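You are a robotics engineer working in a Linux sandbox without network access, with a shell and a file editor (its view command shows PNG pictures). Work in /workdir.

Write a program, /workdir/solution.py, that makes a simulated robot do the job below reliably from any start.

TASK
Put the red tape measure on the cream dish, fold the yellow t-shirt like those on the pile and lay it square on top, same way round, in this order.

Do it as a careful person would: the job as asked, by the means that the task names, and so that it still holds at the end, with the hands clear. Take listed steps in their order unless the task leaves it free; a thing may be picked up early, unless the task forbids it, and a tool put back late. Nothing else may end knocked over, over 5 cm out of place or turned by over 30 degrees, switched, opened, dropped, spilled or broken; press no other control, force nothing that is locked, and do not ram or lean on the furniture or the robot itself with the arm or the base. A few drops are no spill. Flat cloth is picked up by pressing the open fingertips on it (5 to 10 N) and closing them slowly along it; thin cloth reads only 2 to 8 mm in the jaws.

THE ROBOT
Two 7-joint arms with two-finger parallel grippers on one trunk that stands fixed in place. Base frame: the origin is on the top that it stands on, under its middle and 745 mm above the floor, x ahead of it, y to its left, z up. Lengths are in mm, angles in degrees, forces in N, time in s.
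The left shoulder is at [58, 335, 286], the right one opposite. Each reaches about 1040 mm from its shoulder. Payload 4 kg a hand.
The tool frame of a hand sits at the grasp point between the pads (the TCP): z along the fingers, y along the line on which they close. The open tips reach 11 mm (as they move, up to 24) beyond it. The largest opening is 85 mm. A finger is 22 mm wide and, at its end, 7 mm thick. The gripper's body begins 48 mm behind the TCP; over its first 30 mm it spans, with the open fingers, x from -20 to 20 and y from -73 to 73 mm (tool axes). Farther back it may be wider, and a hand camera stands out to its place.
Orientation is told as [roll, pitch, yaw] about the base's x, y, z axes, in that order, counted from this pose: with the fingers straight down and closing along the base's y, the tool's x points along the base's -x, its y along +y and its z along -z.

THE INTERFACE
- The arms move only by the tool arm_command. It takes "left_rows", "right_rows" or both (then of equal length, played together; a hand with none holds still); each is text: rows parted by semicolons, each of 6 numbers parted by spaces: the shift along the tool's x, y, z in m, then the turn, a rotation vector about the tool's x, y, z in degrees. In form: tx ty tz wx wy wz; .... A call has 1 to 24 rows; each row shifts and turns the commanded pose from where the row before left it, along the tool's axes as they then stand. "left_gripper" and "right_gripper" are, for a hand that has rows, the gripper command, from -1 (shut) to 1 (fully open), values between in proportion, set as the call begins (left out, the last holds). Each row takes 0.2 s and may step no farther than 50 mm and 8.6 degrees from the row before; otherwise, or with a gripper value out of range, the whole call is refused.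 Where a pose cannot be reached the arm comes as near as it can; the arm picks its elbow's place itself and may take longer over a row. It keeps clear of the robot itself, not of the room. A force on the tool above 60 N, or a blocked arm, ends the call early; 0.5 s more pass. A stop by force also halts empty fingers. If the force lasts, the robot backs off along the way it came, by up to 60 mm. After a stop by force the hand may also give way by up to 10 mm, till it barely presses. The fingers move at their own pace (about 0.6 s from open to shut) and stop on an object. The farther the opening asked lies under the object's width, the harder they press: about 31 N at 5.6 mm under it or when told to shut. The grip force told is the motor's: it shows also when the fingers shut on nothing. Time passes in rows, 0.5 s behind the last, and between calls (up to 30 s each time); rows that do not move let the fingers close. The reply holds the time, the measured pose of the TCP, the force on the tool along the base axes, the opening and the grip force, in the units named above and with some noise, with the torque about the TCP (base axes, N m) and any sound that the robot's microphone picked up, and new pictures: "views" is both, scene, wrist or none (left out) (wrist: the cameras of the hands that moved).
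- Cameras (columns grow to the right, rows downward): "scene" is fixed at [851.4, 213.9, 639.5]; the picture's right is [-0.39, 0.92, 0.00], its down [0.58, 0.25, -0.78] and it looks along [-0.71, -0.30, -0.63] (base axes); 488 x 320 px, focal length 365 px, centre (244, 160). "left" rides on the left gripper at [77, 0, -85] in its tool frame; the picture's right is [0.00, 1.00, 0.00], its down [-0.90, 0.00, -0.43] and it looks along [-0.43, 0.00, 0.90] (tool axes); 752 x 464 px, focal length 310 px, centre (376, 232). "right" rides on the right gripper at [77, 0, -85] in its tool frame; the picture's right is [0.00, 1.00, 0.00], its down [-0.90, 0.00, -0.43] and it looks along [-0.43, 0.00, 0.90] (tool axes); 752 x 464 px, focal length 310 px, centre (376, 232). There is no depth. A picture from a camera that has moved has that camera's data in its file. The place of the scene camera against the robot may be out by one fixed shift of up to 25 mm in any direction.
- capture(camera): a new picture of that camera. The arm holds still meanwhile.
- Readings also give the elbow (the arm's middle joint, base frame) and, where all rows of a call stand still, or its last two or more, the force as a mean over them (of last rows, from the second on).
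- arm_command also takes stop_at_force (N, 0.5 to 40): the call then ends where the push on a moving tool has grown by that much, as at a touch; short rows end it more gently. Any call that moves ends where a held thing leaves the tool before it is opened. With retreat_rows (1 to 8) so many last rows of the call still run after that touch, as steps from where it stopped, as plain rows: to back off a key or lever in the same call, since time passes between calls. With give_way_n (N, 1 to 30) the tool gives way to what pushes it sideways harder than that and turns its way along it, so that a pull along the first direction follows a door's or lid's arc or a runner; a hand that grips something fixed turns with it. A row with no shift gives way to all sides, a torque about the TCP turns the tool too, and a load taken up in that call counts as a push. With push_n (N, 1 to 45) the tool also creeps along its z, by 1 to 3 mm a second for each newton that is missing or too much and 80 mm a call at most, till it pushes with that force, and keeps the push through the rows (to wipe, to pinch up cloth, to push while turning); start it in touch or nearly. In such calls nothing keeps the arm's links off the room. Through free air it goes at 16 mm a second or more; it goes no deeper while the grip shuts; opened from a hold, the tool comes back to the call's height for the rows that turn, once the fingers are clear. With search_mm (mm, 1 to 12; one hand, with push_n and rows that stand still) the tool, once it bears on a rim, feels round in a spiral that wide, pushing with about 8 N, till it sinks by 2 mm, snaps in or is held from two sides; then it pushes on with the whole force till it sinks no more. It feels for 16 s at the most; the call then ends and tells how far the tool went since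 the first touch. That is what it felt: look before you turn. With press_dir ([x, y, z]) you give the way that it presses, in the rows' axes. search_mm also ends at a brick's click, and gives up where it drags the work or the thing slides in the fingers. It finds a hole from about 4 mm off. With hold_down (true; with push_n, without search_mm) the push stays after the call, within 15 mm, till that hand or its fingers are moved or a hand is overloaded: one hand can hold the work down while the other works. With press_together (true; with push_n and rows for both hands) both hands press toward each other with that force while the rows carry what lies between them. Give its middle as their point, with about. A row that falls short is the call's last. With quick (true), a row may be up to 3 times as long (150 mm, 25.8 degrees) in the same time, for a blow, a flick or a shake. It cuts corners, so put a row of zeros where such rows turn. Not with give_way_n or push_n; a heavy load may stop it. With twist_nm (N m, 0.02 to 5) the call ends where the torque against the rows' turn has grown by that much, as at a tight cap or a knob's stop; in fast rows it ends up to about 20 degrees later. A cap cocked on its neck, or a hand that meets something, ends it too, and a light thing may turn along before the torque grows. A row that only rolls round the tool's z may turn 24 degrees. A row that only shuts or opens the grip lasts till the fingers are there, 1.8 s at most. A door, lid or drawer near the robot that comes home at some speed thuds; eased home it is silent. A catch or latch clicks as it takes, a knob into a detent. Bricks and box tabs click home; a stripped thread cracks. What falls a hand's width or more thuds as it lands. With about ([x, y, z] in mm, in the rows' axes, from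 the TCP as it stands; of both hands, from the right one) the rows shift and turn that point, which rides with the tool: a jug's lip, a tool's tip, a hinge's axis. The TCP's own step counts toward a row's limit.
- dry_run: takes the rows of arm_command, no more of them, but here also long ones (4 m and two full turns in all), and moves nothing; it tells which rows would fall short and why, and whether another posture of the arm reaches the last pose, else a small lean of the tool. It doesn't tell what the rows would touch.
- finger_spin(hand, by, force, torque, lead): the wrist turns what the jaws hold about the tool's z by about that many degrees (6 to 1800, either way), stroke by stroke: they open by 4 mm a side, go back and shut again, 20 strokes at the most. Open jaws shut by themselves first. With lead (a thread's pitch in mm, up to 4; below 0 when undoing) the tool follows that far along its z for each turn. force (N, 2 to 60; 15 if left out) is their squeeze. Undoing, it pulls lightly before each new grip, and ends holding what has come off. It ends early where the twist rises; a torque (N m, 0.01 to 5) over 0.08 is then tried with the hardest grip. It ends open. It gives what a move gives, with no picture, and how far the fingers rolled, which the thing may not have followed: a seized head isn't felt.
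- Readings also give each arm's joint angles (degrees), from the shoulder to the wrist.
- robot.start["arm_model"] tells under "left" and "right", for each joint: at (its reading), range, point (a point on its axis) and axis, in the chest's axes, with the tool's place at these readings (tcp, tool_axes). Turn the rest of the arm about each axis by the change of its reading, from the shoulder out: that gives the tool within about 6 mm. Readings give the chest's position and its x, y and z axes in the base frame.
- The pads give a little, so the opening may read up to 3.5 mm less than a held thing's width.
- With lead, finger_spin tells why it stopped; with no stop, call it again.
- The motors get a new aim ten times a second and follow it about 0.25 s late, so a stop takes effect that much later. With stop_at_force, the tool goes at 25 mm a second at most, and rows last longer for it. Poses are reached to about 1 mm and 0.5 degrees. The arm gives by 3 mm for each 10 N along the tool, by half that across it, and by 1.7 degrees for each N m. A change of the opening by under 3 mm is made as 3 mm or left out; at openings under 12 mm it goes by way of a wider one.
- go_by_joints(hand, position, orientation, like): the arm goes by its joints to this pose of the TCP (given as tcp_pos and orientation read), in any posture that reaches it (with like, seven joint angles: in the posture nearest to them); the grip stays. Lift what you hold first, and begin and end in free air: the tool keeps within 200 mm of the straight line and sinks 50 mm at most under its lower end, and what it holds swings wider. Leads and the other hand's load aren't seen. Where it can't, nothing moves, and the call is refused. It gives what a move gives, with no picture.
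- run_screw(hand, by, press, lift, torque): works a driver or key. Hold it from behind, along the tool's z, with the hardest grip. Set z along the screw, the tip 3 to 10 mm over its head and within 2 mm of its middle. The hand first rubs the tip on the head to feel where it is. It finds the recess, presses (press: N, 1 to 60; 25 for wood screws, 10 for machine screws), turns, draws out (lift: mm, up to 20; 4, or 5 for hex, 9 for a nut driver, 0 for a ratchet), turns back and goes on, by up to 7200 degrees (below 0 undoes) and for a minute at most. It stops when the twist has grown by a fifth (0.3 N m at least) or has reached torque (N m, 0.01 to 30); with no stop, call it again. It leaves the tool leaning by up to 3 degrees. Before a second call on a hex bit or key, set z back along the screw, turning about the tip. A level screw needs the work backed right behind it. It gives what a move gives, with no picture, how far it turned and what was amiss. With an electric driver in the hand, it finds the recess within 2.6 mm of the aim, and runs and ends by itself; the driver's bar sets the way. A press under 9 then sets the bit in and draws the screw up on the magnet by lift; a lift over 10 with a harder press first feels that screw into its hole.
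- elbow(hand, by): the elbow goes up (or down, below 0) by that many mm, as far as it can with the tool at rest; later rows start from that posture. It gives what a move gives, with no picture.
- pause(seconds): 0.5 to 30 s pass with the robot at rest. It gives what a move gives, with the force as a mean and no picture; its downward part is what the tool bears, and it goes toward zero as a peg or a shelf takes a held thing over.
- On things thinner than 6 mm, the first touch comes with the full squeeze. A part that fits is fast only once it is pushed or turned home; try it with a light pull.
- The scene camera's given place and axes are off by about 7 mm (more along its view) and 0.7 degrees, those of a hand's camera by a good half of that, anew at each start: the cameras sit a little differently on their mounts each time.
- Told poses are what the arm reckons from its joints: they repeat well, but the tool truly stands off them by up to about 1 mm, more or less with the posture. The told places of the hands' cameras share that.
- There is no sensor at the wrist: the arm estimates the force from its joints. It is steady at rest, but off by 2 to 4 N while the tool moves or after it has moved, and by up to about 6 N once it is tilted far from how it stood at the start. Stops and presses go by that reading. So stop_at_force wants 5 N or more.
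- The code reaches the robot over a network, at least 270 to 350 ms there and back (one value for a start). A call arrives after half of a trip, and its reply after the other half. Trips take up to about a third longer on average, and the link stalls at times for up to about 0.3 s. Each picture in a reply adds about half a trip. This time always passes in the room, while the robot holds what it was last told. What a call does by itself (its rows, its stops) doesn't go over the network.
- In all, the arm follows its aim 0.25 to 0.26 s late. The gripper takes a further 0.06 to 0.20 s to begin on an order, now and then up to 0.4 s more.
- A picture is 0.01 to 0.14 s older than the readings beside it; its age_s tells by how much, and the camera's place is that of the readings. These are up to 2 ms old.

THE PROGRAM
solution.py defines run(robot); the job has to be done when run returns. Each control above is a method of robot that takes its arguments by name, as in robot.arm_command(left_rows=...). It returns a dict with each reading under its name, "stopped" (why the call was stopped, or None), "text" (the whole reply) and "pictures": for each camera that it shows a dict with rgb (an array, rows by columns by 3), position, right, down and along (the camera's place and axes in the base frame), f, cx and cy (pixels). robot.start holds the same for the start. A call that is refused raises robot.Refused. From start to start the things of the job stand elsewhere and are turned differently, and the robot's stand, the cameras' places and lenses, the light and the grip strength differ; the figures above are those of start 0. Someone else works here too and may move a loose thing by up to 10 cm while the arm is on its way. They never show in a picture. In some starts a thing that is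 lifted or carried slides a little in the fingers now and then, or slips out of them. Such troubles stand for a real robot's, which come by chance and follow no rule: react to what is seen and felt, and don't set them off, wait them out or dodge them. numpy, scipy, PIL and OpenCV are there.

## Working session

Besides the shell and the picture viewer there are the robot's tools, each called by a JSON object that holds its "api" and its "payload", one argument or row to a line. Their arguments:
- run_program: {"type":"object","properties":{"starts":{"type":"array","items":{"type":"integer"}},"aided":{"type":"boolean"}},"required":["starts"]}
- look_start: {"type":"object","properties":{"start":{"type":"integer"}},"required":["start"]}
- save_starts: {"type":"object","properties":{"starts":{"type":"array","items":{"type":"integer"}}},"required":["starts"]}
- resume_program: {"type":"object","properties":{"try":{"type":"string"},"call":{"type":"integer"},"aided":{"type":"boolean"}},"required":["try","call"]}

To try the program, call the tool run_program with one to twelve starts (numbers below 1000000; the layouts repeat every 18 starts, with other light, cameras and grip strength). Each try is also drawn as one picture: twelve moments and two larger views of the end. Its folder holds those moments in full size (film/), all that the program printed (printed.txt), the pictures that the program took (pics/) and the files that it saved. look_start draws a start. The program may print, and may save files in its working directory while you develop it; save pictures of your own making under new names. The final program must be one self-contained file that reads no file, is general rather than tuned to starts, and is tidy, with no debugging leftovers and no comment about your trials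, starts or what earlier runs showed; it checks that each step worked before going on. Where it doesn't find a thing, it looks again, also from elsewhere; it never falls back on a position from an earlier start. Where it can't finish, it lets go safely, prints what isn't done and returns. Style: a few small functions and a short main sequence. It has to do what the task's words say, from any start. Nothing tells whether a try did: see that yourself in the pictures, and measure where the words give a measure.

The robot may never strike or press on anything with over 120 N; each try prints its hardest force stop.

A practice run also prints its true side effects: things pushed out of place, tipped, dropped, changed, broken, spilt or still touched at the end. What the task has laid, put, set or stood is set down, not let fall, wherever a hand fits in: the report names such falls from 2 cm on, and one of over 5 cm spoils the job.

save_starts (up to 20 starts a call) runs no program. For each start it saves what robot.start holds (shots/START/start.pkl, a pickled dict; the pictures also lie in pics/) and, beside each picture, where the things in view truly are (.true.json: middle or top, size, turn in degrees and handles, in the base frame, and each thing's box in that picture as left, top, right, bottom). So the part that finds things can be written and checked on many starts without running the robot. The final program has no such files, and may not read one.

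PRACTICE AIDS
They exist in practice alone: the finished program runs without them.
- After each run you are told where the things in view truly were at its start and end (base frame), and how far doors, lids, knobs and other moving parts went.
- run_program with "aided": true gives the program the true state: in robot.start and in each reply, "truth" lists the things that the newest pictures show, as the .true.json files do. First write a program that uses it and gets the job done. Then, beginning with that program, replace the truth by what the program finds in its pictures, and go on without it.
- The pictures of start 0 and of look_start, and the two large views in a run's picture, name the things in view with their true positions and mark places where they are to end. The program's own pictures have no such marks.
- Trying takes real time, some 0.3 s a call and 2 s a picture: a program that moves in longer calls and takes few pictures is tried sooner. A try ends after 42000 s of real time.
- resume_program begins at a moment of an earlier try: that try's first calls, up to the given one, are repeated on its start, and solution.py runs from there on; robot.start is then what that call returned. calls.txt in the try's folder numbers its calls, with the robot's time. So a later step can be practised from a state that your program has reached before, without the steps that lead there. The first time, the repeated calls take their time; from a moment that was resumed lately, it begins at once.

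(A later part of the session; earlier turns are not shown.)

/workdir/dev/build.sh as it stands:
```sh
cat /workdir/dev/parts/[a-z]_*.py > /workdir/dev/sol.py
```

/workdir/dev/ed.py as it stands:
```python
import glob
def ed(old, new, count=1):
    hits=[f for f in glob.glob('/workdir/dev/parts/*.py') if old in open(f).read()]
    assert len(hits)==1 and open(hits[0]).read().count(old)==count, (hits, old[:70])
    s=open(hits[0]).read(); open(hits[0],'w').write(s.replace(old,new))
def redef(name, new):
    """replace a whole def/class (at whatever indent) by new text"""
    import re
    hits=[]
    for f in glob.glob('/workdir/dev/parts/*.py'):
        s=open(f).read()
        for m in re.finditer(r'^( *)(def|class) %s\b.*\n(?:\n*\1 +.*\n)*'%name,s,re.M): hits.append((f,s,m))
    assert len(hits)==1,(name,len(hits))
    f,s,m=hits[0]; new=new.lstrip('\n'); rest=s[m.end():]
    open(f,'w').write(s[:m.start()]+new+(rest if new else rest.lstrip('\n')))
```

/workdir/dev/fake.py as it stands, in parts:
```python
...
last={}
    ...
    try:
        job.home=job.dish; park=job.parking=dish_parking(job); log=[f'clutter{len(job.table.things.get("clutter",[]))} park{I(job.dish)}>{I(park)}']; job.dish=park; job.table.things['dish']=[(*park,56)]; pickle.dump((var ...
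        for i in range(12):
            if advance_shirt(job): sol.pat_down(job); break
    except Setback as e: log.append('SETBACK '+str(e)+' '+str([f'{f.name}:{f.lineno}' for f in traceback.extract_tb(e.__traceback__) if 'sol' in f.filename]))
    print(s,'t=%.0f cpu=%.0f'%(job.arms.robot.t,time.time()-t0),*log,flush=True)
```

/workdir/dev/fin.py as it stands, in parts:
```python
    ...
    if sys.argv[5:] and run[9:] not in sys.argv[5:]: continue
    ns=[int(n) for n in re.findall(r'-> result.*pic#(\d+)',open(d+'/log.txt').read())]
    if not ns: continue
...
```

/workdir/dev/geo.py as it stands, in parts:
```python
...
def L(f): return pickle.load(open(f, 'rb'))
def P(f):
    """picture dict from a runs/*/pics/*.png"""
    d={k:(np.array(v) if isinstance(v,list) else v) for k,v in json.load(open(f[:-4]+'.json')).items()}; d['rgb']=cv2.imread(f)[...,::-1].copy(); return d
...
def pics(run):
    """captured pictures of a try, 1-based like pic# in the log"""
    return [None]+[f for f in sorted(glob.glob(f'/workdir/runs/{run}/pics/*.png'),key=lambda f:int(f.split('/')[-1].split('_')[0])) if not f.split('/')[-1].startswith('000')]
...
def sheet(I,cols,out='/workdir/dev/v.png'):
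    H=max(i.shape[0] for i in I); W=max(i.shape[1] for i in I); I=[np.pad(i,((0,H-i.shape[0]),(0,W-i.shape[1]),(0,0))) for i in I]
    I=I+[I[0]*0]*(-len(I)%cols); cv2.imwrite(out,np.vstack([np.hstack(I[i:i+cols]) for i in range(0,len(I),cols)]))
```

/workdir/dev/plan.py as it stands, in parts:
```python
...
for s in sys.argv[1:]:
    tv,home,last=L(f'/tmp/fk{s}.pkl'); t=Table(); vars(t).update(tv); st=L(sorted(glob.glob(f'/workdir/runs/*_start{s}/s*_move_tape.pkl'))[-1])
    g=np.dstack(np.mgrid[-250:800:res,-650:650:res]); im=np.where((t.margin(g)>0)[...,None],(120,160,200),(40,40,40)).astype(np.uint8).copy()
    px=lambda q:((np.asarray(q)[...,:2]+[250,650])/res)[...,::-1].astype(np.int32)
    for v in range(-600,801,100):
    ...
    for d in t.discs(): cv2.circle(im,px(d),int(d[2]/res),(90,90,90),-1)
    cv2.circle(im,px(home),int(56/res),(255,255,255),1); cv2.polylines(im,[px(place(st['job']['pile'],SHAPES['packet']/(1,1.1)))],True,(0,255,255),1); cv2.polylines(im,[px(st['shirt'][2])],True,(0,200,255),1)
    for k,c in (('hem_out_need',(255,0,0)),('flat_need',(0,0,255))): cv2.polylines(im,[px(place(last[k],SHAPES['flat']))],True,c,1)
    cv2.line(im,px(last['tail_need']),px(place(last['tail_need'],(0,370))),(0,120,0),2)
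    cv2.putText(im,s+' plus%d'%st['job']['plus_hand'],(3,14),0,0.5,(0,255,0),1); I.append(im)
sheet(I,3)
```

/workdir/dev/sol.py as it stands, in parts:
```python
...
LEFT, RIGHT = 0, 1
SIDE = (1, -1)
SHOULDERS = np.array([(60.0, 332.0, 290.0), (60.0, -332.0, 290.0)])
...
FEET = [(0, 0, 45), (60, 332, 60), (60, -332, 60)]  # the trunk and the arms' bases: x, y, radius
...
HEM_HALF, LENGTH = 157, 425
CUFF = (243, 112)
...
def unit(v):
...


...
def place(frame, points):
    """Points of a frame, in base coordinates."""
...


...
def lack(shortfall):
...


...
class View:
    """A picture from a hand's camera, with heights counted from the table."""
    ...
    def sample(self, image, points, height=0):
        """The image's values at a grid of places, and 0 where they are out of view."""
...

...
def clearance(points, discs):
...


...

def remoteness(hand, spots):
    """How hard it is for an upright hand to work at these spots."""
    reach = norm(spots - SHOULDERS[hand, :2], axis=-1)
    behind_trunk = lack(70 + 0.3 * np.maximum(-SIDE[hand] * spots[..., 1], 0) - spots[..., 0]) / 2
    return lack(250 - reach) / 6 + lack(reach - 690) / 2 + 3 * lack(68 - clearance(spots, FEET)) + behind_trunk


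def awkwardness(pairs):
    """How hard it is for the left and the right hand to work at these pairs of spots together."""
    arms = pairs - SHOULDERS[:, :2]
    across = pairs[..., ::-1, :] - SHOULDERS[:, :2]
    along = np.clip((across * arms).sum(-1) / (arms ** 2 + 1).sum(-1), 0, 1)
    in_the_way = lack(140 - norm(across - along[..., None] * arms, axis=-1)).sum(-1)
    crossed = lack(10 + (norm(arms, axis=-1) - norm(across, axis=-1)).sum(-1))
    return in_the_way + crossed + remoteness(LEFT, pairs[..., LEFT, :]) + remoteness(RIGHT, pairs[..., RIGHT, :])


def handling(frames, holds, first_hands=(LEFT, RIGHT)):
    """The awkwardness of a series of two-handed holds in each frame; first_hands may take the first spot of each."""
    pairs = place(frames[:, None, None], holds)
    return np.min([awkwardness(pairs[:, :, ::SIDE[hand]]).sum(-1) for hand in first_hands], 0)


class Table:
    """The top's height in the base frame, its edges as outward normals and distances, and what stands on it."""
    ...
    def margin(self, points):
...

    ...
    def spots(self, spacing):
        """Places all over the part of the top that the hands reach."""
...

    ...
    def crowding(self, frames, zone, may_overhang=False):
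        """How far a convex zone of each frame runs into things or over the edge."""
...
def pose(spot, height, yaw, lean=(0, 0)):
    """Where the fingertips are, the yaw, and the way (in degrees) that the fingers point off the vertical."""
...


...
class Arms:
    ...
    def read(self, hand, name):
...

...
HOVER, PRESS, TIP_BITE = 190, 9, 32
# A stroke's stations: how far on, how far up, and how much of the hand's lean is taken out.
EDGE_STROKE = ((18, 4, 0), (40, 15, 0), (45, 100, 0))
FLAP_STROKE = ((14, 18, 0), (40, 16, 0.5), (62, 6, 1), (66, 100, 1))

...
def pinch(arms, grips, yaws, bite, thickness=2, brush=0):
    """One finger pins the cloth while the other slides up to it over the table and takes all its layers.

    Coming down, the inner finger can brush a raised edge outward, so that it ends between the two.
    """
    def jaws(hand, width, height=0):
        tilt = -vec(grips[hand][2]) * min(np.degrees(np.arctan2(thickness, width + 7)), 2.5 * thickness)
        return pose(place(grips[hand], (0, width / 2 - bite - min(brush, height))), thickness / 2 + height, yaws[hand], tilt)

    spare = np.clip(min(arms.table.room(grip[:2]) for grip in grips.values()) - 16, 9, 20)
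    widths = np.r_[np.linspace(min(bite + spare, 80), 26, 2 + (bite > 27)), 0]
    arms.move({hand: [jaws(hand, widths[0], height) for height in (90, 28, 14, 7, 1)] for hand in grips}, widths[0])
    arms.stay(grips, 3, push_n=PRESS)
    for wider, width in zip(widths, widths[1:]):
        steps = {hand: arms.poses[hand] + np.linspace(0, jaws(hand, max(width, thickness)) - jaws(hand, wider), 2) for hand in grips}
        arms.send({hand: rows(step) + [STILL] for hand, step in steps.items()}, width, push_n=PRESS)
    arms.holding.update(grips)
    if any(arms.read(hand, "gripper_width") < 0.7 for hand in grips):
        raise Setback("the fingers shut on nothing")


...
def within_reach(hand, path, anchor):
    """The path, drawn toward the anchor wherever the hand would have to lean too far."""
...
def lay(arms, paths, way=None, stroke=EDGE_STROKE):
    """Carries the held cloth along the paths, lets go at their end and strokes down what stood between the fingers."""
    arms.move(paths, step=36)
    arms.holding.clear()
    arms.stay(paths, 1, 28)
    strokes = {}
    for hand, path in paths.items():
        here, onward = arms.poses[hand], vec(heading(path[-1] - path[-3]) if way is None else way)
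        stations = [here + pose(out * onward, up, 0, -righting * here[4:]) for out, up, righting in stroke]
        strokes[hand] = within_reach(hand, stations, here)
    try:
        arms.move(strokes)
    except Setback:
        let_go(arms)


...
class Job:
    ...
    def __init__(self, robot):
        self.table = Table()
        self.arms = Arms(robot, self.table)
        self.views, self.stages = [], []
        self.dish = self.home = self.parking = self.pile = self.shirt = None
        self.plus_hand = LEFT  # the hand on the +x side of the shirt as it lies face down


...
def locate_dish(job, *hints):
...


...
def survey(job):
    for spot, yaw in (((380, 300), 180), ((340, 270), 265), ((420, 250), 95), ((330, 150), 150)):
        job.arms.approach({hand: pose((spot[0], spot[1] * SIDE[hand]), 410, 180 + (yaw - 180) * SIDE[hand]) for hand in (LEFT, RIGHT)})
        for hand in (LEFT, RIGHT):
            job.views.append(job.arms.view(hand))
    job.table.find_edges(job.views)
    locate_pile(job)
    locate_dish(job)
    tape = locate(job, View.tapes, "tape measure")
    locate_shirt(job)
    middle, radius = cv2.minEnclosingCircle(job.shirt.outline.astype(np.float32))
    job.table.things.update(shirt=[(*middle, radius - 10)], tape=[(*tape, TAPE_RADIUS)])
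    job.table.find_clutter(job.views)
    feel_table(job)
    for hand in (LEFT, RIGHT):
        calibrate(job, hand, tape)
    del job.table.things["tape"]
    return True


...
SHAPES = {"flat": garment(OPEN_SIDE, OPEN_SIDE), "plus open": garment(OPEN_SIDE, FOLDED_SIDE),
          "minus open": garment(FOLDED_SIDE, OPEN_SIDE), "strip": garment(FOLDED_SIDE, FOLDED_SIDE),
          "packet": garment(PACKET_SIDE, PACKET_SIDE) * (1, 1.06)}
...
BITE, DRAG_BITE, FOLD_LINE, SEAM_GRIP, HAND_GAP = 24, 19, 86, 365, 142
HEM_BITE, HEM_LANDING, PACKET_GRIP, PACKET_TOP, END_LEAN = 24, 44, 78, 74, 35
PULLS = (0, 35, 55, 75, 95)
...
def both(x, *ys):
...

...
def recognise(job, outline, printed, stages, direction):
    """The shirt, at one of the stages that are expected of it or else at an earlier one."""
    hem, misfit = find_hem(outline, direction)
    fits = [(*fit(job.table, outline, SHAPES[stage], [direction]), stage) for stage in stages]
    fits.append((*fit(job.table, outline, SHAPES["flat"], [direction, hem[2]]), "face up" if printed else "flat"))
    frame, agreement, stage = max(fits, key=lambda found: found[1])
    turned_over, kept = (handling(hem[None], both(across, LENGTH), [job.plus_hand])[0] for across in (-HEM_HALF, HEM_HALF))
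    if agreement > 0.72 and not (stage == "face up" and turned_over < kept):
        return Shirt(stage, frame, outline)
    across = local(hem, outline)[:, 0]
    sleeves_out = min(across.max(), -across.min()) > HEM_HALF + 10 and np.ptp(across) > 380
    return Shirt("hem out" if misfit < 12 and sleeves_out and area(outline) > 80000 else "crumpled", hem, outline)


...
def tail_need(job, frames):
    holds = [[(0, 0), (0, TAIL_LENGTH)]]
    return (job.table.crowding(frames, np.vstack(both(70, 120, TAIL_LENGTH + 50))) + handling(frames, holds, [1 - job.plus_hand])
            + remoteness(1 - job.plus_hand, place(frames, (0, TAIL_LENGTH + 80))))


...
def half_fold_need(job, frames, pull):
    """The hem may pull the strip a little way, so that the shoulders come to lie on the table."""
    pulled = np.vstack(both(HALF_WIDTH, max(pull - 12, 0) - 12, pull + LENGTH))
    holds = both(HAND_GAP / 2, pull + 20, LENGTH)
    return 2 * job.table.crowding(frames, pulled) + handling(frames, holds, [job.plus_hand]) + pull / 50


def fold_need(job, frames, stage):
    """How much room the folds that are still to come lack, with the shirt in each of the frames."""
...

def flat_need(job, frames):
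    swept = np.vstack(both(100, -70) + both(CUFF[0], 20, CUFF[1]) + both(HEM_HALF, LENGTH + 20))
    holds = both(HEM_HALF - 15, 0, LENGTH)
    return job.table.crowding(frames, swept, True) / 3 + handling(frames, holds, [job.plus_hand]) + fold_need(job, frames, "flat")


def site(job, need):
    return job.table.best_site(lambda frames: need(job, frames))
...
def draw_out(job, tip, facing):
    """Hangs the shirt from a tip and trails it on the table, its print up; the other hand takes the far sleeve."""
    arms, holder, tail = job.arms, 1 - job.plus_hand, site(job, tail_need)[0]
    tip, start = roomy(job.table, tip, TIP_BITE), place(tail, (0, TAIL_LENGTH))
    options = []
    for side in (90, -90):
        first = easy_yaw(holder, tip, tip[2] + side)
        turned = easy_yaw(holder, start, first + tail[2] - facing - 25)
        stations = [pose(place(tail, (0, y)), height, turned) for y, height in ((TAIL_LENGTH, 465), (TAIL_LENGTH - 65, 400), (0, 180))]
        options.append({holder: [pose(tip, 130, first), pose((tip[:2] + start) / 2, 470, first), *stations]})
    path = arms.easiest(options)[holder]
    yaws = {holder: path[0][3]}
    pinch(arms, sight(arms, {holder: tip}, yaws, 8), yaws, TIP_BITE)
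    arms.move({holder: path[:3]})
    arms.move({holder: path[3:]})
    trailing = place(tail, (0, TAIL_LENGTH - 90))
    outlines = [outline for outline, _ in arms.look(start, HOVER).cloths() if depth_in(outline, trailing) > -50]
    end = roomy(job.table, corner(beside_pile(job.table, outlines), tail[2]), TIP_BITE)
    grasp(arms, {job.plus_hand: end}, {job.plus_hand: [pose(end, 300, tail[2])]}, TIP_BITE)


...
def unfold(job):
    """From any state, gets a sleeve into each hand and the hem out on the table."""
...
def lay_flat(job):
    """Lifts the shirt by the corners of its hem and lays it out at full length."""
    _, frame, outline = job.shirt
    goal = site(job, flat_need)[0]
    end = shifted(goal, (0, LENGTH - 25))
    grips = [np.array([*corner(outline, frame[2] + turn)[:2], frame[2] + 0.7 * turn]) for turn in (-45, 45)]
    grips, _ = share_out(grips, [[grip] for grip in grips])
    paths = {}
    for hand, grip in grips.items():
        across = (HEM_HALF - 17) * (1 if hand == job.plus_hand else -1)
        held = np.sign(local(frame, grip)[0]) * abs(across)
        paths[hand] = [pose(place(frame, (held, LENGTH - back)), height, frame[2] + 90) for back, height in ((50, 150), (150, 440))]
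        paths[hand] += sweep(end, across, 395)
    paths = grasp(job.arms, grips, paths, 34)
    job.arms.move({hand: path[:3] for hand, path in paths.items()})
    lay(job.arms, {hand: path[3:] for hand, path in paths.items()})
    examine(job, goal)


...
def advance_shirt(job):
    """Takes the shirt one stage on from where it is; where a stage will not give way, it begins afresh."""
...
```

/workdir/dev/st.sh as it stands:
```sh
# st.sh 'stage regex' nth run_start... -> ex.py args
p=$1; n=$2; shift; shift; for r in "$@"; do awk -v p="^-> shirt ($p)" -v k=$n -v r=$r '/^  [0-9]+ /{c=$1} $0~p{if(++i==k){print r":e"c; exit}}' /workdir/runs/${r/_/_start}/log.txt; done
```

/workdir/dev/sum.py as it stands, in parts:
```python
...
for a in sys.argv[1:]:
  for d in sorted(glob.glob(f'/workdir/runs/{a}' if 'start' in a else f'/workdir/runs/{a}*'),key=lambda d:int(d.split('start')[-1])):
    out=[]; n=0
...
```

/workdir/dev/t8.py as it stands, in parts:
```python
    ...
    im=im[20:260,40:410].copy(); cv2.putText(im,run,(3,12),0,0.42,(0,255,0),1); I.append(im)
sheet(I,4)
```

View /workdir/dev/v.png

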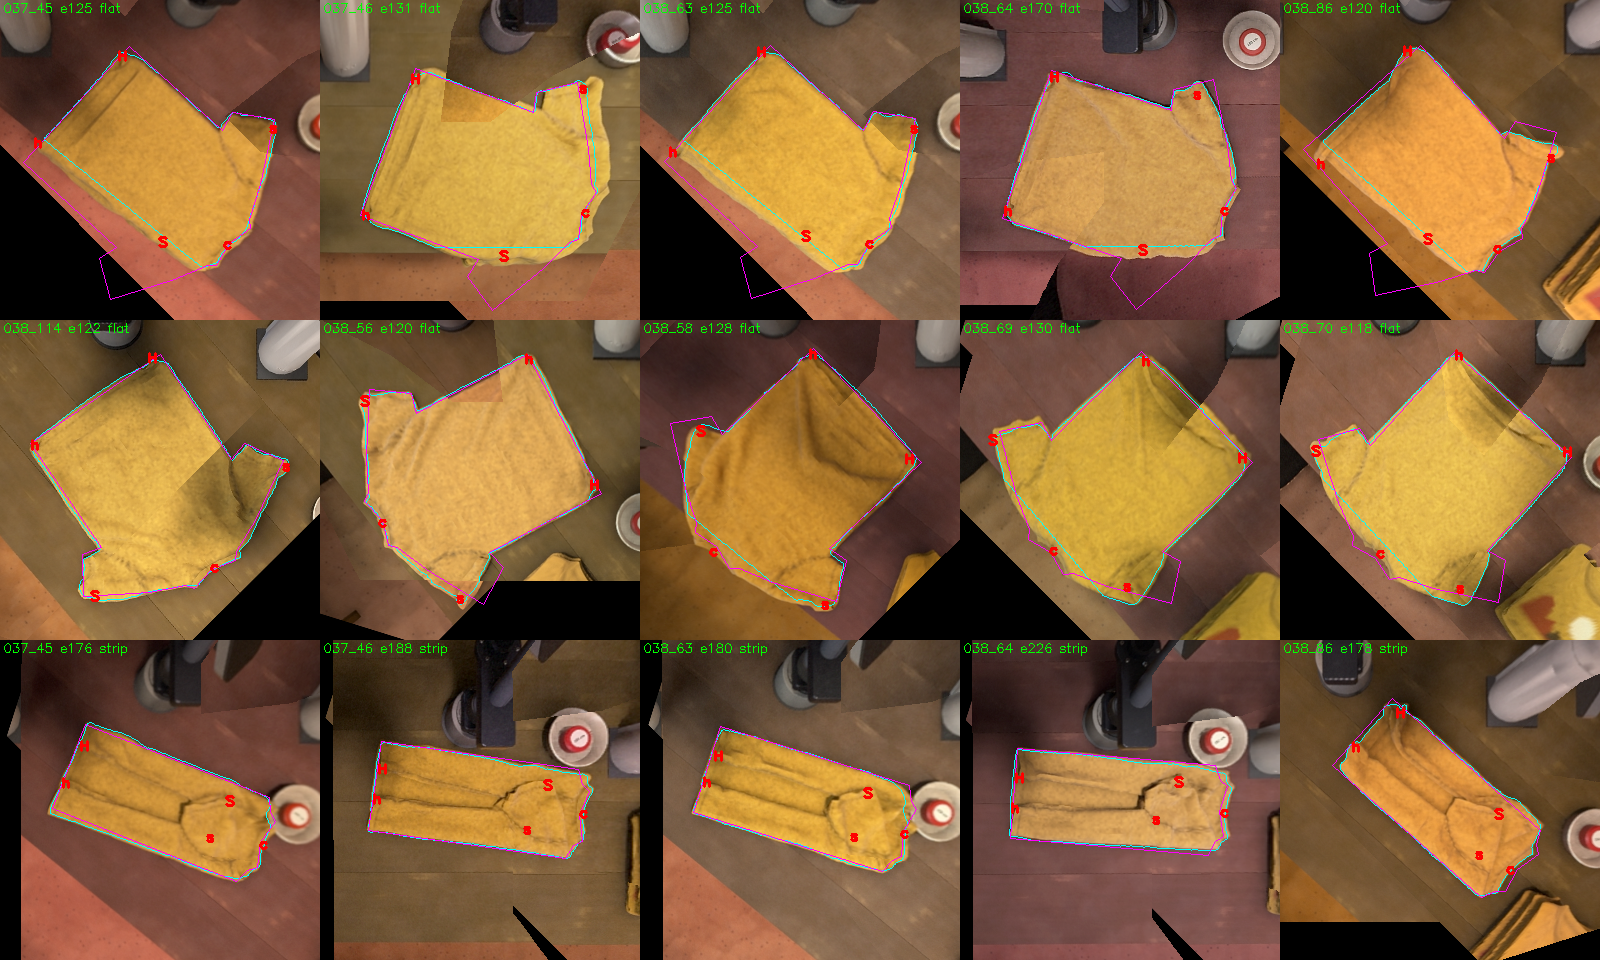

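```bash
cd /workdir/dev && cp -r parts parts_038 && python3 - <<'E'
from ed import *
ed("FLAP_STROKE = ((14, 18, 0), (40, 16, 0.5), (62, 6, 1), (66, 100, 1))","FLAP_STROKE = ((16, 20), (50, 20), (80, 15), (84, 100))")
ed("EDGE_STROKE = ((18, 4, 0), (40, 15, 0), (45, 100, 0))","EDGE_STROKE = ((18, 4), (40, 15), (45, 100))")
ed("# A stroke's stations: how far on, how far up, and how much of the hand's lean is taken out.","# A stroke's stations: how far on and how far up.")
ed("""        stations = [here + pose(out * onward, up, 0, -righting * here[4:]) for out, up, righting in stroke]
        strokes[hand] = within_reach(hand, stations, here)
""","""        strokes[hand] = within_reach(hand, [here + pose(out * onward, up, 0) for out, up in stroke], here)
""")
ed("= 24, 44, 78, 74, 35","= 24, 66, 82, 74, 35")
ed("min(bite + spare, 80)","min(bite + spare, 83)")
redef('remoteness','''
def beside_arm(shoulders, wrists, points):
    """How far the points lie from the lines between shoulders and wrists, seen from above."""
    arms, offsets = wrists - shoulders, points - shoulders
    along = np.clip((offsets * arms).sum(-1) / (arms ** 2 + 1).sum(-1), 0, 1)
    return norm(offsets - along[..., None] * arms, axis=-1)


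def remoteness(hand, spots, sway=None, height=0):
    """How hard it is for a hand to work at these spots, upright or else leaning along the sway."""
    shifts = np.zeros(1) if sway is None else np.arange(-160, 161, 40)
    wrists = spots[..., None, :] + (0 if sway is None else shifts[:, None] * sway[..., None, :])
    reach = norm(wrists - SHOULDERS[hand, :2], axis=-1)
    trunk = lack(112 - beside_arm(SHOULDERS[hand, :2], wrists, 0)) + lack(70 - wrists[..., 0])
    arm = lack(262 - np.hypot(reach, height)) / 2 + lack(reach - 690) / 2 + trunk
    return (arm + (shifts / 80) ** 2).min(-1) + 3 * lack(74 - clearance(spots, FEET))
''')
redef('awkwardness','''
def awkwardness(pairs, height=0):
    """How hard it is for the left and the right hand to work at these pairs of spots together."""
    others = pairs[..., ::-1, :]
    in_the_way = lack(140 - beside_arm(SHOULDERS[:, :2], pairs, others)).sum(-1)
    crossed = lack(10 + (norm(pairs - SHOULDERS[:, :2], axis=-1) - norm(others - SHOULDERS[:, :2], axis=-1)).sum(-1))
    line = unit(pairs - others)[..., 0, :]
    return in_the_way + crossed + sum(remoteness(hand, pairs[..., hand, :], line, height) for hand in (LEFT, RIGHT))
''')
ed("def handling(frames, holds, first_hands=(LEFT, RIGHT)):","def handling(frames, holds, first_hands=(LEFT, RIGHT), height=0):")
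ed("awkwardness(pairs[:, :, ::SIDE[hand]]).sum(-1)","awkwardness(pairs[:, :, ::SIDE[hand]], height).sum(-1)")
ed("holds = both(HAND_GAP / 2, pull + 20, LENGTH)","holds = both(HAND_GAP / 2, pull - 10, LENGTH)")
redef('flat_need','''
def flat_need(job, frames):
    swept = np.vstack(both(100, -70) + both(CUFF[0], 20, CUFF[1]) + both(HEM_HALF, LENGTH + 20))
    holding = sum(handling(frames, both(HEM_HALF - 15, y), [job.hem_hand], LENGTH - 10 - y) for y in (0, LENGTH - 10))
    off_table = lack(20 - job.table.margin(place(frames[:, None], both(HEM_HALF - 15, LENGTH)[0]))).sum(-1) / 4
    return job.table.crowding(frames, swept, True) / 3 + holding + off_table + fold_need(job, frames, "flat")
''')
ed("        self.plus_hand = LEFT  # the hand on the +x side of the shirt as it lies face down","        self.hem_hand = self.plus_hand = LEFT  # the hand on the +x side of the shirt as it is laid face down, and as it is folded")
ed("handling(frames, holds, [1 - job.plus_hand])","handling(frames, holds, [1 - job.hem_hand])")
ed("remoteness(1 - job.plus_hand,","remoteness(1 - job.hem_hand,")
ed("both(across, LENGTH), [job.plus_hand])","both(across, LENGTH), [job.hem_hand])")
ed("job.arms, 1 - job.plus_hand, site","job.arms, 1 - job.hem_hand, site")
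ed("{job.plus_hand: end}, {job.plus_hand: [","{job.hem_hand: end}, {job.hem_hand: [")
ed("(1 if hand == job.plus_hand else -1)","(1 if hand == job.hem_hand else -1)")
ed("    locate_dish(job)\n    tape","    job.hem_hand = job.plus_hand\n    locate_dish(job)\n    tape")
s=open('fake.py').read()
s=s.replace("    try:\n        job.home=job.dish;","    job.hem_hand=job.plus_hand^int(__import__('os').environ.get('M',0))\n    try:\n        job.home=job.dish;")
s=s.replace("; pickle.dump((vars(job.table),job.home,last),open(f'/tmp/fk{s}.pkl','wb'))","; heap=job.shirt.outline; seq=[]").replace("            if advance_shirt(job)","            seq.append(tuple(job.shirt))\n            if advance_shirt(job)")
s=s.replace("    print(s,'t=","    pickle.dump((vars(job.table),job.home,last,job.pile,seq),open(f'/tmp/fk{s}_{job.hem_hand^job.plus_hand}.pkl','wb'))\n    print(s,'t=")
open('fake.py','w').write(s)
s=open('plan.py').read()
s=s.replace("tv,home,last=L(f'/tmp/fk{s}.pkl')","tv,home,last,pile,seq=L(f'/tmp/fk{s if \"_\" in s else s+\"_0\"}.pkl')").replace("; st=L(sorted(glob.glob(f'/workdir/runs/*_start{s}/s*_move_tape.pkl'))[-1])","").replace("st['job']['pile']","pile").replace("st['shirt'][2]","seq[0][2]").replace("s+' plus%d'%st['job']['plus_hand']","s")
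s=s.replace("    for k,c in (('hem_out_need',(255,0,0)),('flat_need',(0,0,255))): cv2.polylines(im,[px(place(last[k],SHAPES['flat']))],True,c,1)\n","""    cv2.polylines(im,[px(place(last['hem_out_need'],[(215,165),(157,425),(-157,425),(-215,165)]))],True,(255,0,0),1); cols=[(0,0,255),(255,0,255),(0,0,0),(255,255,0)]
    for a,b in zip(seq[1:],seq[2:]):
        if norm(a[1]-b[1])>1: cv2.polylines(im,[px(b[2])],True,cols[0],1); cols=cols[1:]+cols[:1]
""").replace("res=2.4","res=2.8").replace("sheet(I,3)","sheet(I,4)").replace("-250:800:res,-650:650:res","-150:750:res,-500:620:res").replace("+[250,650]","+[150,500]")
open('plan.py','w').write(s)
E
cat > fk.sh <<'E'
# fk.sh layouts... (M=1 for mirrored roles)
cd /workdir/dev; bash build.sh; echo "$@" | tr ' ' '\n' | OMP_NUM_THREADS=1 xargs -P2 -n1 python3 fake.py 2>&1 | sed -E 's/\([0-9]+s,/(/g; s/clutter[0-9]+ //; s/lay_by_sleeves/LS/g; s/draw_out/D/; s/lay_flat/LF/; s/fold_side/FS/g; s/make_room/MR/g; s/fold_in_half/FH/; s/lay_on_pile/LP/; s/ dish//g; s/, /,/g; s/t=[0-9]+ //' | sort -n
E
bash fk.sh $(seq 0 17); M=1 bash fk.sh 5 7 10 14
```

```text
0 cpu=16 park[351,202]>[510,495] tail[553,-87,140]:0 D(L17) hem_out[147,267,320]:0 LS(L17) flat[544,-126,138]:4 LF(L30) FS(L12) FS(L9) FH(L25) LP(L42)
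1 cpu=14 park[341,227]>[480,435] tail[387,-199,100]:0 D(L11) hem_out[99,195,326]:0 LS(L17) flat[541,-151,137]:4 LF(L32) FS(L7) FS(L13) FH(L23) LP(L35)
2 cpu=16 park[441,385]>[441,385] tail[416,-214,120]:0 D(L11) hem_out[87,187,328]:1 LS(L13) flat[396,-174,112]:5 LF(L25) FS(L5) MR(L7) FS(L13) FH(L22) LP(L37)
3 cpu=13 park[355,136]>[300,465] tail[553,-167,140]:0 D(L10) hem_out[87,195,329]:0 LS(L17) flat[537,-127,137]:4 LF(L30) FS(L9) FS(L14) FH(L20) LP(L36)
4 cpu=14 park[315,269]>[405,495] tail[387,-159,100]:0 D(L15) hem_out[135,227,322]:0 LS(L10) flat[529,-87,137]:5 LF(L26) FS(L13) FS(L12) FH(L25) LP(L36)
5 cpu=18 park[327,53]>[555,135] tail[513,-111,140]:0 D(L16) hem_out[50,143,320]:5 LS(L16) flat[372,-166,120]:9 LF(L21) FS(L7) MR(L10) FS(L14) FH(L29) LP(L40)
6 cpu=12 park[393,440]>[393,440] tail[416,-254,120]:0 D(L14) hem_out[147,223,320]:0 LS(L14) flat[521,191,214]:1 LF(L30) FS(L12) FS(L6) FH(L18) LP(L49)
7 cpu=16 park[42,174]>[42,174] tail[243,-523,90]:0 D(L10) hem_out[-86,23,350]:39 LS(L27) flat[323,-259,102]:27 LF(L31) FS(L22) MR(L17) FS(L15) MR(L14) FH(L22) LP(L51)
8 cpu=18 park[327,412]>[327,412] tail[387,-159,100]:0 D(L16) hem_out[151,279,318]:1 LS(L9) flat[424,-118,117]:6 LF(L22) FS(L6) MR(L8) FS(L11) FH(L24) LP(L36)
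9 cpu=17 park[256,257]>[256,257] tail[147,-71,34]:0 D(L19) hem_out[144,262,321]:1 LS(L9) flat[335,-239,104]:13 LF(L29) FS(L21) MR(L19) FS(L12) MR(L9) FH(L28) LP(L38)
10 cpu=16 park[39,202]>[39,202] tail[376,-414,120]:0 D(L10) hem_out[-10,-322,0]:1 LS(L10) flat[355,-235,106]:10 LF(L30) FS(L21) MR(L16) FS(L14) MR(L8) FH(L18) LP(L41)
11 cpu=18 park[330,184]>[435,495] tail[593,-87,140]:0 D(L16) hem_out[91,215,330]:0 LS(L16) flat[529,-91,137]:5 LF(L26) FS(L13) FS(L12) FH(L22) LP(L38)
12 cpu=18 park[219,361]>[219,361] tail[416,-214,120]:0 D(L11) hem_out[119,183,320]:0 LS(L16) flat[456,-166,126]:5 LF(L27) FS(L5) FS(L23) FH(L18) LP(L36)
13 cpu=19 park[345,122]>[450,555] tail[273,-159,80]:0 D(L17) hem_out[94,279,331]:0 LS(L6) flat[444,-114,122]:6 LF(L23) FS(L6) FS(L16) MR(L8) FH(L26) LP(L40)
14 cpu=17 park[335,481]>[335,481] tail[273,-159,86]:0 D(L15) hem_out[39,-91,37]:3 LS(L26) flat[408,-94,120]:7 LF(L21) FS(L10) FS(L13) MR(L10) FH(L31) LP(L35)
15 cpu=18 park[313,457]>[313,457] tail[496,-94,120]:0 D(L18) hem_out[164,338,312]:0 LS(L8) flat[432,-106,118]:6 LF(L21) FS(L6) FS(L14) MR(L8) FH(L25) LP(L43)
16 cpu=17 park[333,413]>[333,413] tail[273,-159,80]:0 D(L17) hem_out[151,323,314]:1 LS(L7) flat[505,-59,137]:6 LF(L21) FS(L16) MR(L10) FS(L8) FH(L28) LP(L44)
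17 cpu=19 park[502,-162]>[502,-162] tail[630,83,200]:0 D(L6) hem_out[110,251,344]:0 LS(L7) flat[252,298,310]:5 LF(L13) FS(L7) MR(L10) FS(L11) FH(L12) LP(L50)
5 cpu=20 park[327,53]>[210,315] tail[513,147,220]:0 D(L12) hem_out[50,143,320]:5 LS(L16) flat[268,-206,60]:15 LF(L10) FS(L12) MR(L13) FS(L11) MR(L11) FH(L29) LP(L39)
7 cpu=16 park[42,174]>[42,174] tail[287,463,257]:0 D(L9) hem_out[-86,23,350]:39 LS(L27) flat[100,-282,72]:54 LF(L45) FS(L15) MR(L13) FS(L23) MR(L23) FH(L20) LP(L51)
10 cpu=17 park[39,202]>[39,202] tail[347,299,260]:0 D(L7) hem_out[-10,-322,0]:1 LS(L10) flat[169,-243,72]:21 LF(L24) FS(L7) MR(L8) FS(L24) MR(L21) FH(L18) LP(L41)
14 cpu=21 park[335,481]>[335,481] tail[553,307,220]:0 D(L19) hem_out[39,-91,37]:3 LS(L26) flat[236,-126,56]:9 LF(L10) FS(L14) MR(L23) MR(L17) FS(L10) MR(L9) FH(L30) LP(L38)
```

```bash
cd /workdir/dev && python3 plan.py 5 7 9 10 14 15 17 8
```

```text
(no output)
```

View /workdir/dev/v.png

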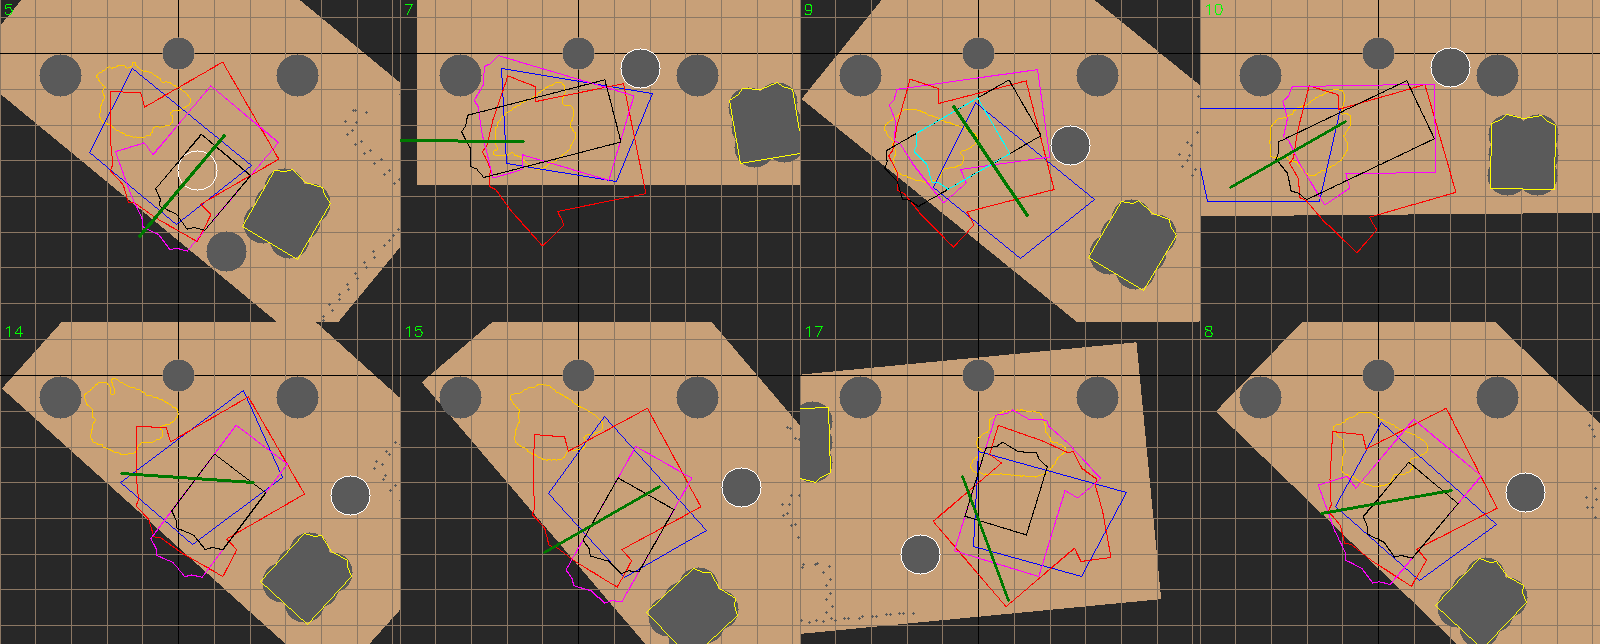

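```bash
cd /workdir/dev && for r in 038_start64 036_start25 036_start28; do echo $r; awk '/== unfold/{f=1} /-> shirt flat/{exit} f' /workdir/runs/$r/log.txt | grep -E "^(-> s|Set)" | cut -c1-125 | head -9; done; python3 - <<'E'
import glob,re,pickle,numpy as np
for d in sorted(glob.glob('/workdir/runs/03[678]_start*')):
    t=open(d+'/log.txt').read()
    if '== unfold' not in t: continue
    u=t.split('== unfold')[1]; ls=[l for l in u.split('== lay_by')[0].split('\n') if ' t=' in l]
    k=next(i for i,l in enumerate(ls) if 'push_n' in l and 'push_n' not in ls[i+1])
    q=lambda l:int(re.findall(r'q\[.*?,(-?\d+)\]',l)[0]); y=lambda l:int(re.findall(r'\]\[-?\d+,-?\d+,(-?\d+)\]',l)[0])
    print(d[-11:].replace('_start','_'),re.search(r'tail_need \[.*, (-?\d+)\]',u)[1],'turn',(y(ls[k+1])-y(ls[k])+180)%360-180,'q7',q(ls[k]),q(ls[k+1]),re.search(r'-> shirt (\w+)',u)[1],end=' | ')
E
```

```text
038_start64
-> site tail_need [433, -367, 140] 0.0
-> site hem_out_need [-18, -338, 4] 2.2
-> shirt hem out [-8, -326, 0] agree 0.00 hem 5.6 area 105 open 0.67 pic#37 [[147,422],[-151,415],[-187,101],[207,171]]
-> site flat_need [400, 162, 249] 16.5
036_start25
-> site tail_need [243, -503, 90] 0.0
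-> site hem_out_need [-50, -266, 0] 48.3
-> shirt crumpled [517, -260, 178] agree 0.00 hem 12.6 area 64 open 0.46 pic#27 
-> site hem_out_need [-50, -266, 0] 48.3
-> shirt crumpled [482, -139, 197] agree 0.00 hem 12.6 area 66 open 0.46 pic#31 
-> site tail_need [243, -503, 90] 0.0
Setback: the arms have no way there
-> shirt crumpled [480, -152, 193] agree 0.00 hem 10.9 area 65 open 0.46 pic#34 
-> site tail_need [243, -503, 90] 0.0
036_start28
-> site tail_need [307, -239, 100] 0.0
-> site hem_out_need [-22, -330, 4] 3.6
-> shirt hem out [-8, -331, 0] agree 0.00 hem 4.4 area 98 open 0.68 pic#27 [[141,430],[-157,422],[-203,110],[197,166]]
-> site flat_need [400, 166, 249] 14.0
036_18 80 turn -16 q7 -71 -97 hem | Traceback (most recent call last):
  File "<stdin>", line 6, in <module>
StopIteration
```

```bash
cd /workdir/dev && cat > t12.py <<'E'
# tails as the other hand saw them, in the tail's frame
import sys; sys.path.insert(0,'/workdir/dev')
from sol import *
from geo import *
I=[]
for d in sorted(f for a in sys.argv[1:] for f in glob.glob(f'/workdir/runs/{a}')):
    t=open(d+'/log.txt').read()
    if '== unfold' not in t: continue
    u=t.split('== unfold')[1]; a=u.split('== lay_by')[0]; ls=[l for l in a.split('\n') if ' t=' in l]
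    k=next((i for i,l in enumerate(ls[:-1]) if 'push_n' in l and 'push_n' not in ls[i+1]),None)
    ns=[int(n) for n in re.findall(r'pic#(\d+)',a)]
    if k is None or len(ns)<2: continue
    y=lambda l:int(re.findall(r'\]\[-?\d+,-?\d+,(-?\d+)\]',l)[0]); f=np.array(eval(re.search(r'tail_need (\[.*\])',u)[1]),float)
    st=L(sorted(glob.glob(d+'/s*unfold.pkl'))[0]); tb=Table(); vars(tb).update(st['table']); fn=pics(d.split('/')[-1])[ns[1]]; v=View(P(fn),int('right' in fn),tb)
    Y,X=np.mgrid[130:460:2.,160:-160:-2.]; g=place(f,np.dstack([X,Y])); im=np.dstack([v.sample(v.rgb[...,c],g,5) for c in (2,1,0)]); im=(255*(im/255)**.85).astype(np.uint8).copy()
    r=re.search(r'-> shirt (\w+)',u)
    cv2.putText(im,f"{d.split('start')[1]} h{f[2]:.0f} t{(y(ls[k+1])-y(ls[k])+180)%360-180} {r and r[1][:4]}",(2,12),0,0.4,(0,255,0),1); I.append(im)
sheet(I,10)
E
python3 t12.py '036_start2[3578]' '036_start3*' '03[78]_*'; grep -E "^(==|Set)" /workdir/runs/038_start64/log.txt | head -6
```

```text
== survey call 0 t=0 real=0
== move_tape call 53 t=124 real=135
Setback: the tape measure was missed
== move_tape call 81 t=173 real=200
== unfold call 102 t=219 real=264
== lay_by_sleeves call 127 t=274 real=884
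```

View /workdir/dev/v.png

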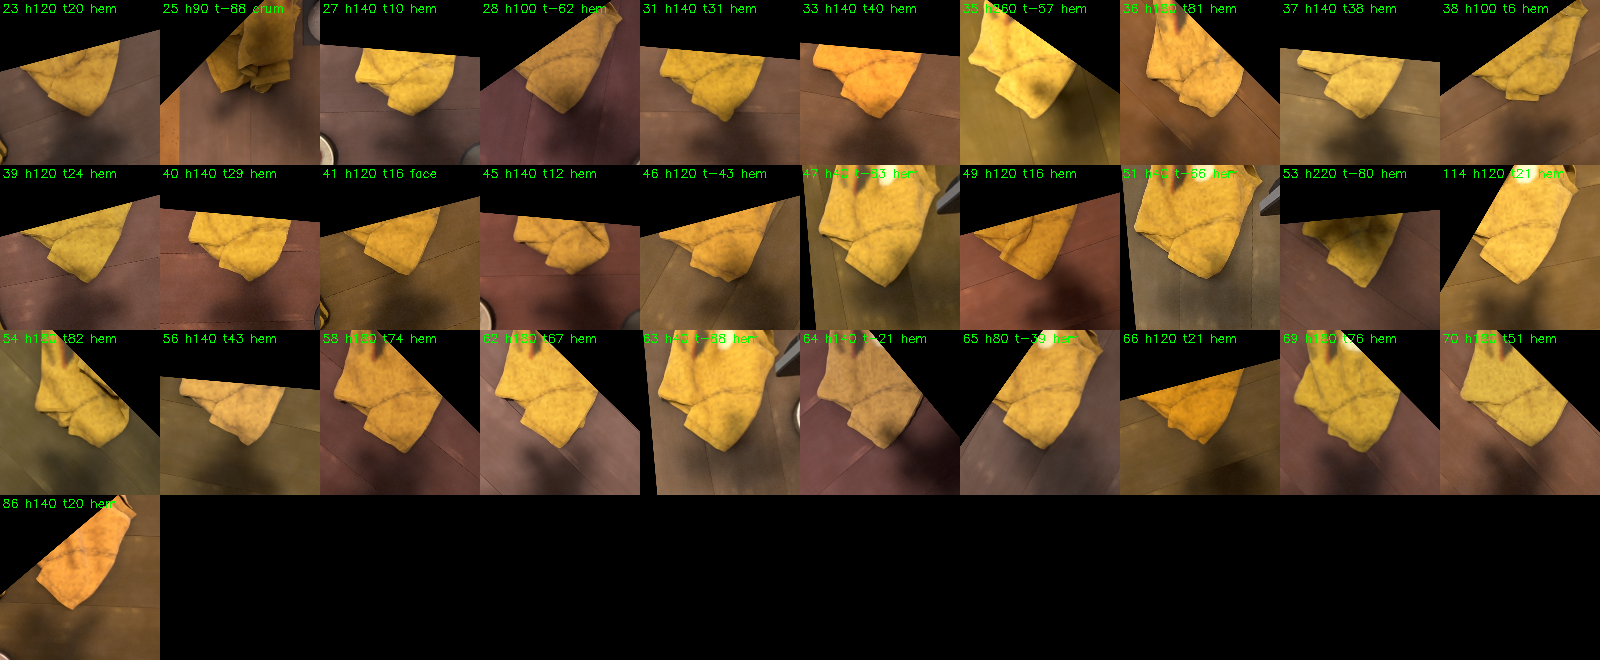

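```bash
cd /workdir/dev && awk '/== unfold/{f=1} /== lay_by/{exit} f' /workdir/runs/036_start25/log.txt | sed -E 's/ l:\[[^r]*r:/ r:/' | cut -c1-130 | head -15; R=200 python3 ex.py 4 1.3 036_25:p$(awk '/== unfold/{f=1} f&&/pic#/{print substr($2,5); exit}' /workdir/runs/036_start25/log.txt); cp v.png a.png; R=330 python3 ex.py 3 2.145 $(bash st.sh crumpled 2 036_25) $(bash st.sh crumpled 3 036_25); python3 -c "
import cv2,sys; from geo import *; sheet([cv2.imread('a.png')[:,:308],*np.hsplit(cv2.imread('v.png'),3)[:2]],3)"
```

```text
== unfold call 67 t=169 real=203
-> site tail_need [243, -503, 90] 0.0
  68 t=177  r:[125,-93,216][-5,5,-72] F[0,0,-1] w85.1 q[46,-2,-19,50] 
  69 t=178  r:[84,-77,212][-6,8,-68] F[1,1,0] w85.1 q[49,-2,-23,48] 
  70 t=182 go_by_joints l:[318,421,343][0,0,-180] F[0,1,-1] w84.9 q[-16,-5,4,19] 
  71 pic#24 right
  72 t=185  r:[96,-68,26][-4,-4,-68] F[1,-1,4] w52.4 q[74,33,-8,20] 
  73 t=186  r:[97,-67,25][-3,-4,-68] F[2,-1,9] z24.7 w52.9 q[75,33,-8,20] push_n 
  74 t=187  r:[102,-64,25][-3,-4,-68] F[3,-1,8] z25.2 w39.6 q[75,33,-7,20] push_n 
  75 t=189  r:[108,-62,25][-2,-4,-68] F[1,0,6] z24.6 w26.9 q[75,33,-6,20] push_n 
  76 t=190  r:[117,-59,27][-1,-3,-68] F[-2,-2,15] z26.8 w4.4 q[76,32,-5,20] push_n 
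  77 t=196  r:[245,-130,483][1,0,-156] F[0,-1,0] w4.4 q[26,-4,-20,-21] 
  78 t=199  r:[242,-502,201][0,0,-156] F[-1,0,-1] w4.4 q[8,-1,53,69] 
  79 t=203  l:[246,-134,212][0,0,135] F[0,0,0] w84.9 q[47,35,-36,-40] 
  80 t=205 go_by_joints l:[246,-133,212][0,0,135] F[0,0,-1] w84.9 q[63,31,-8,-27] 
```

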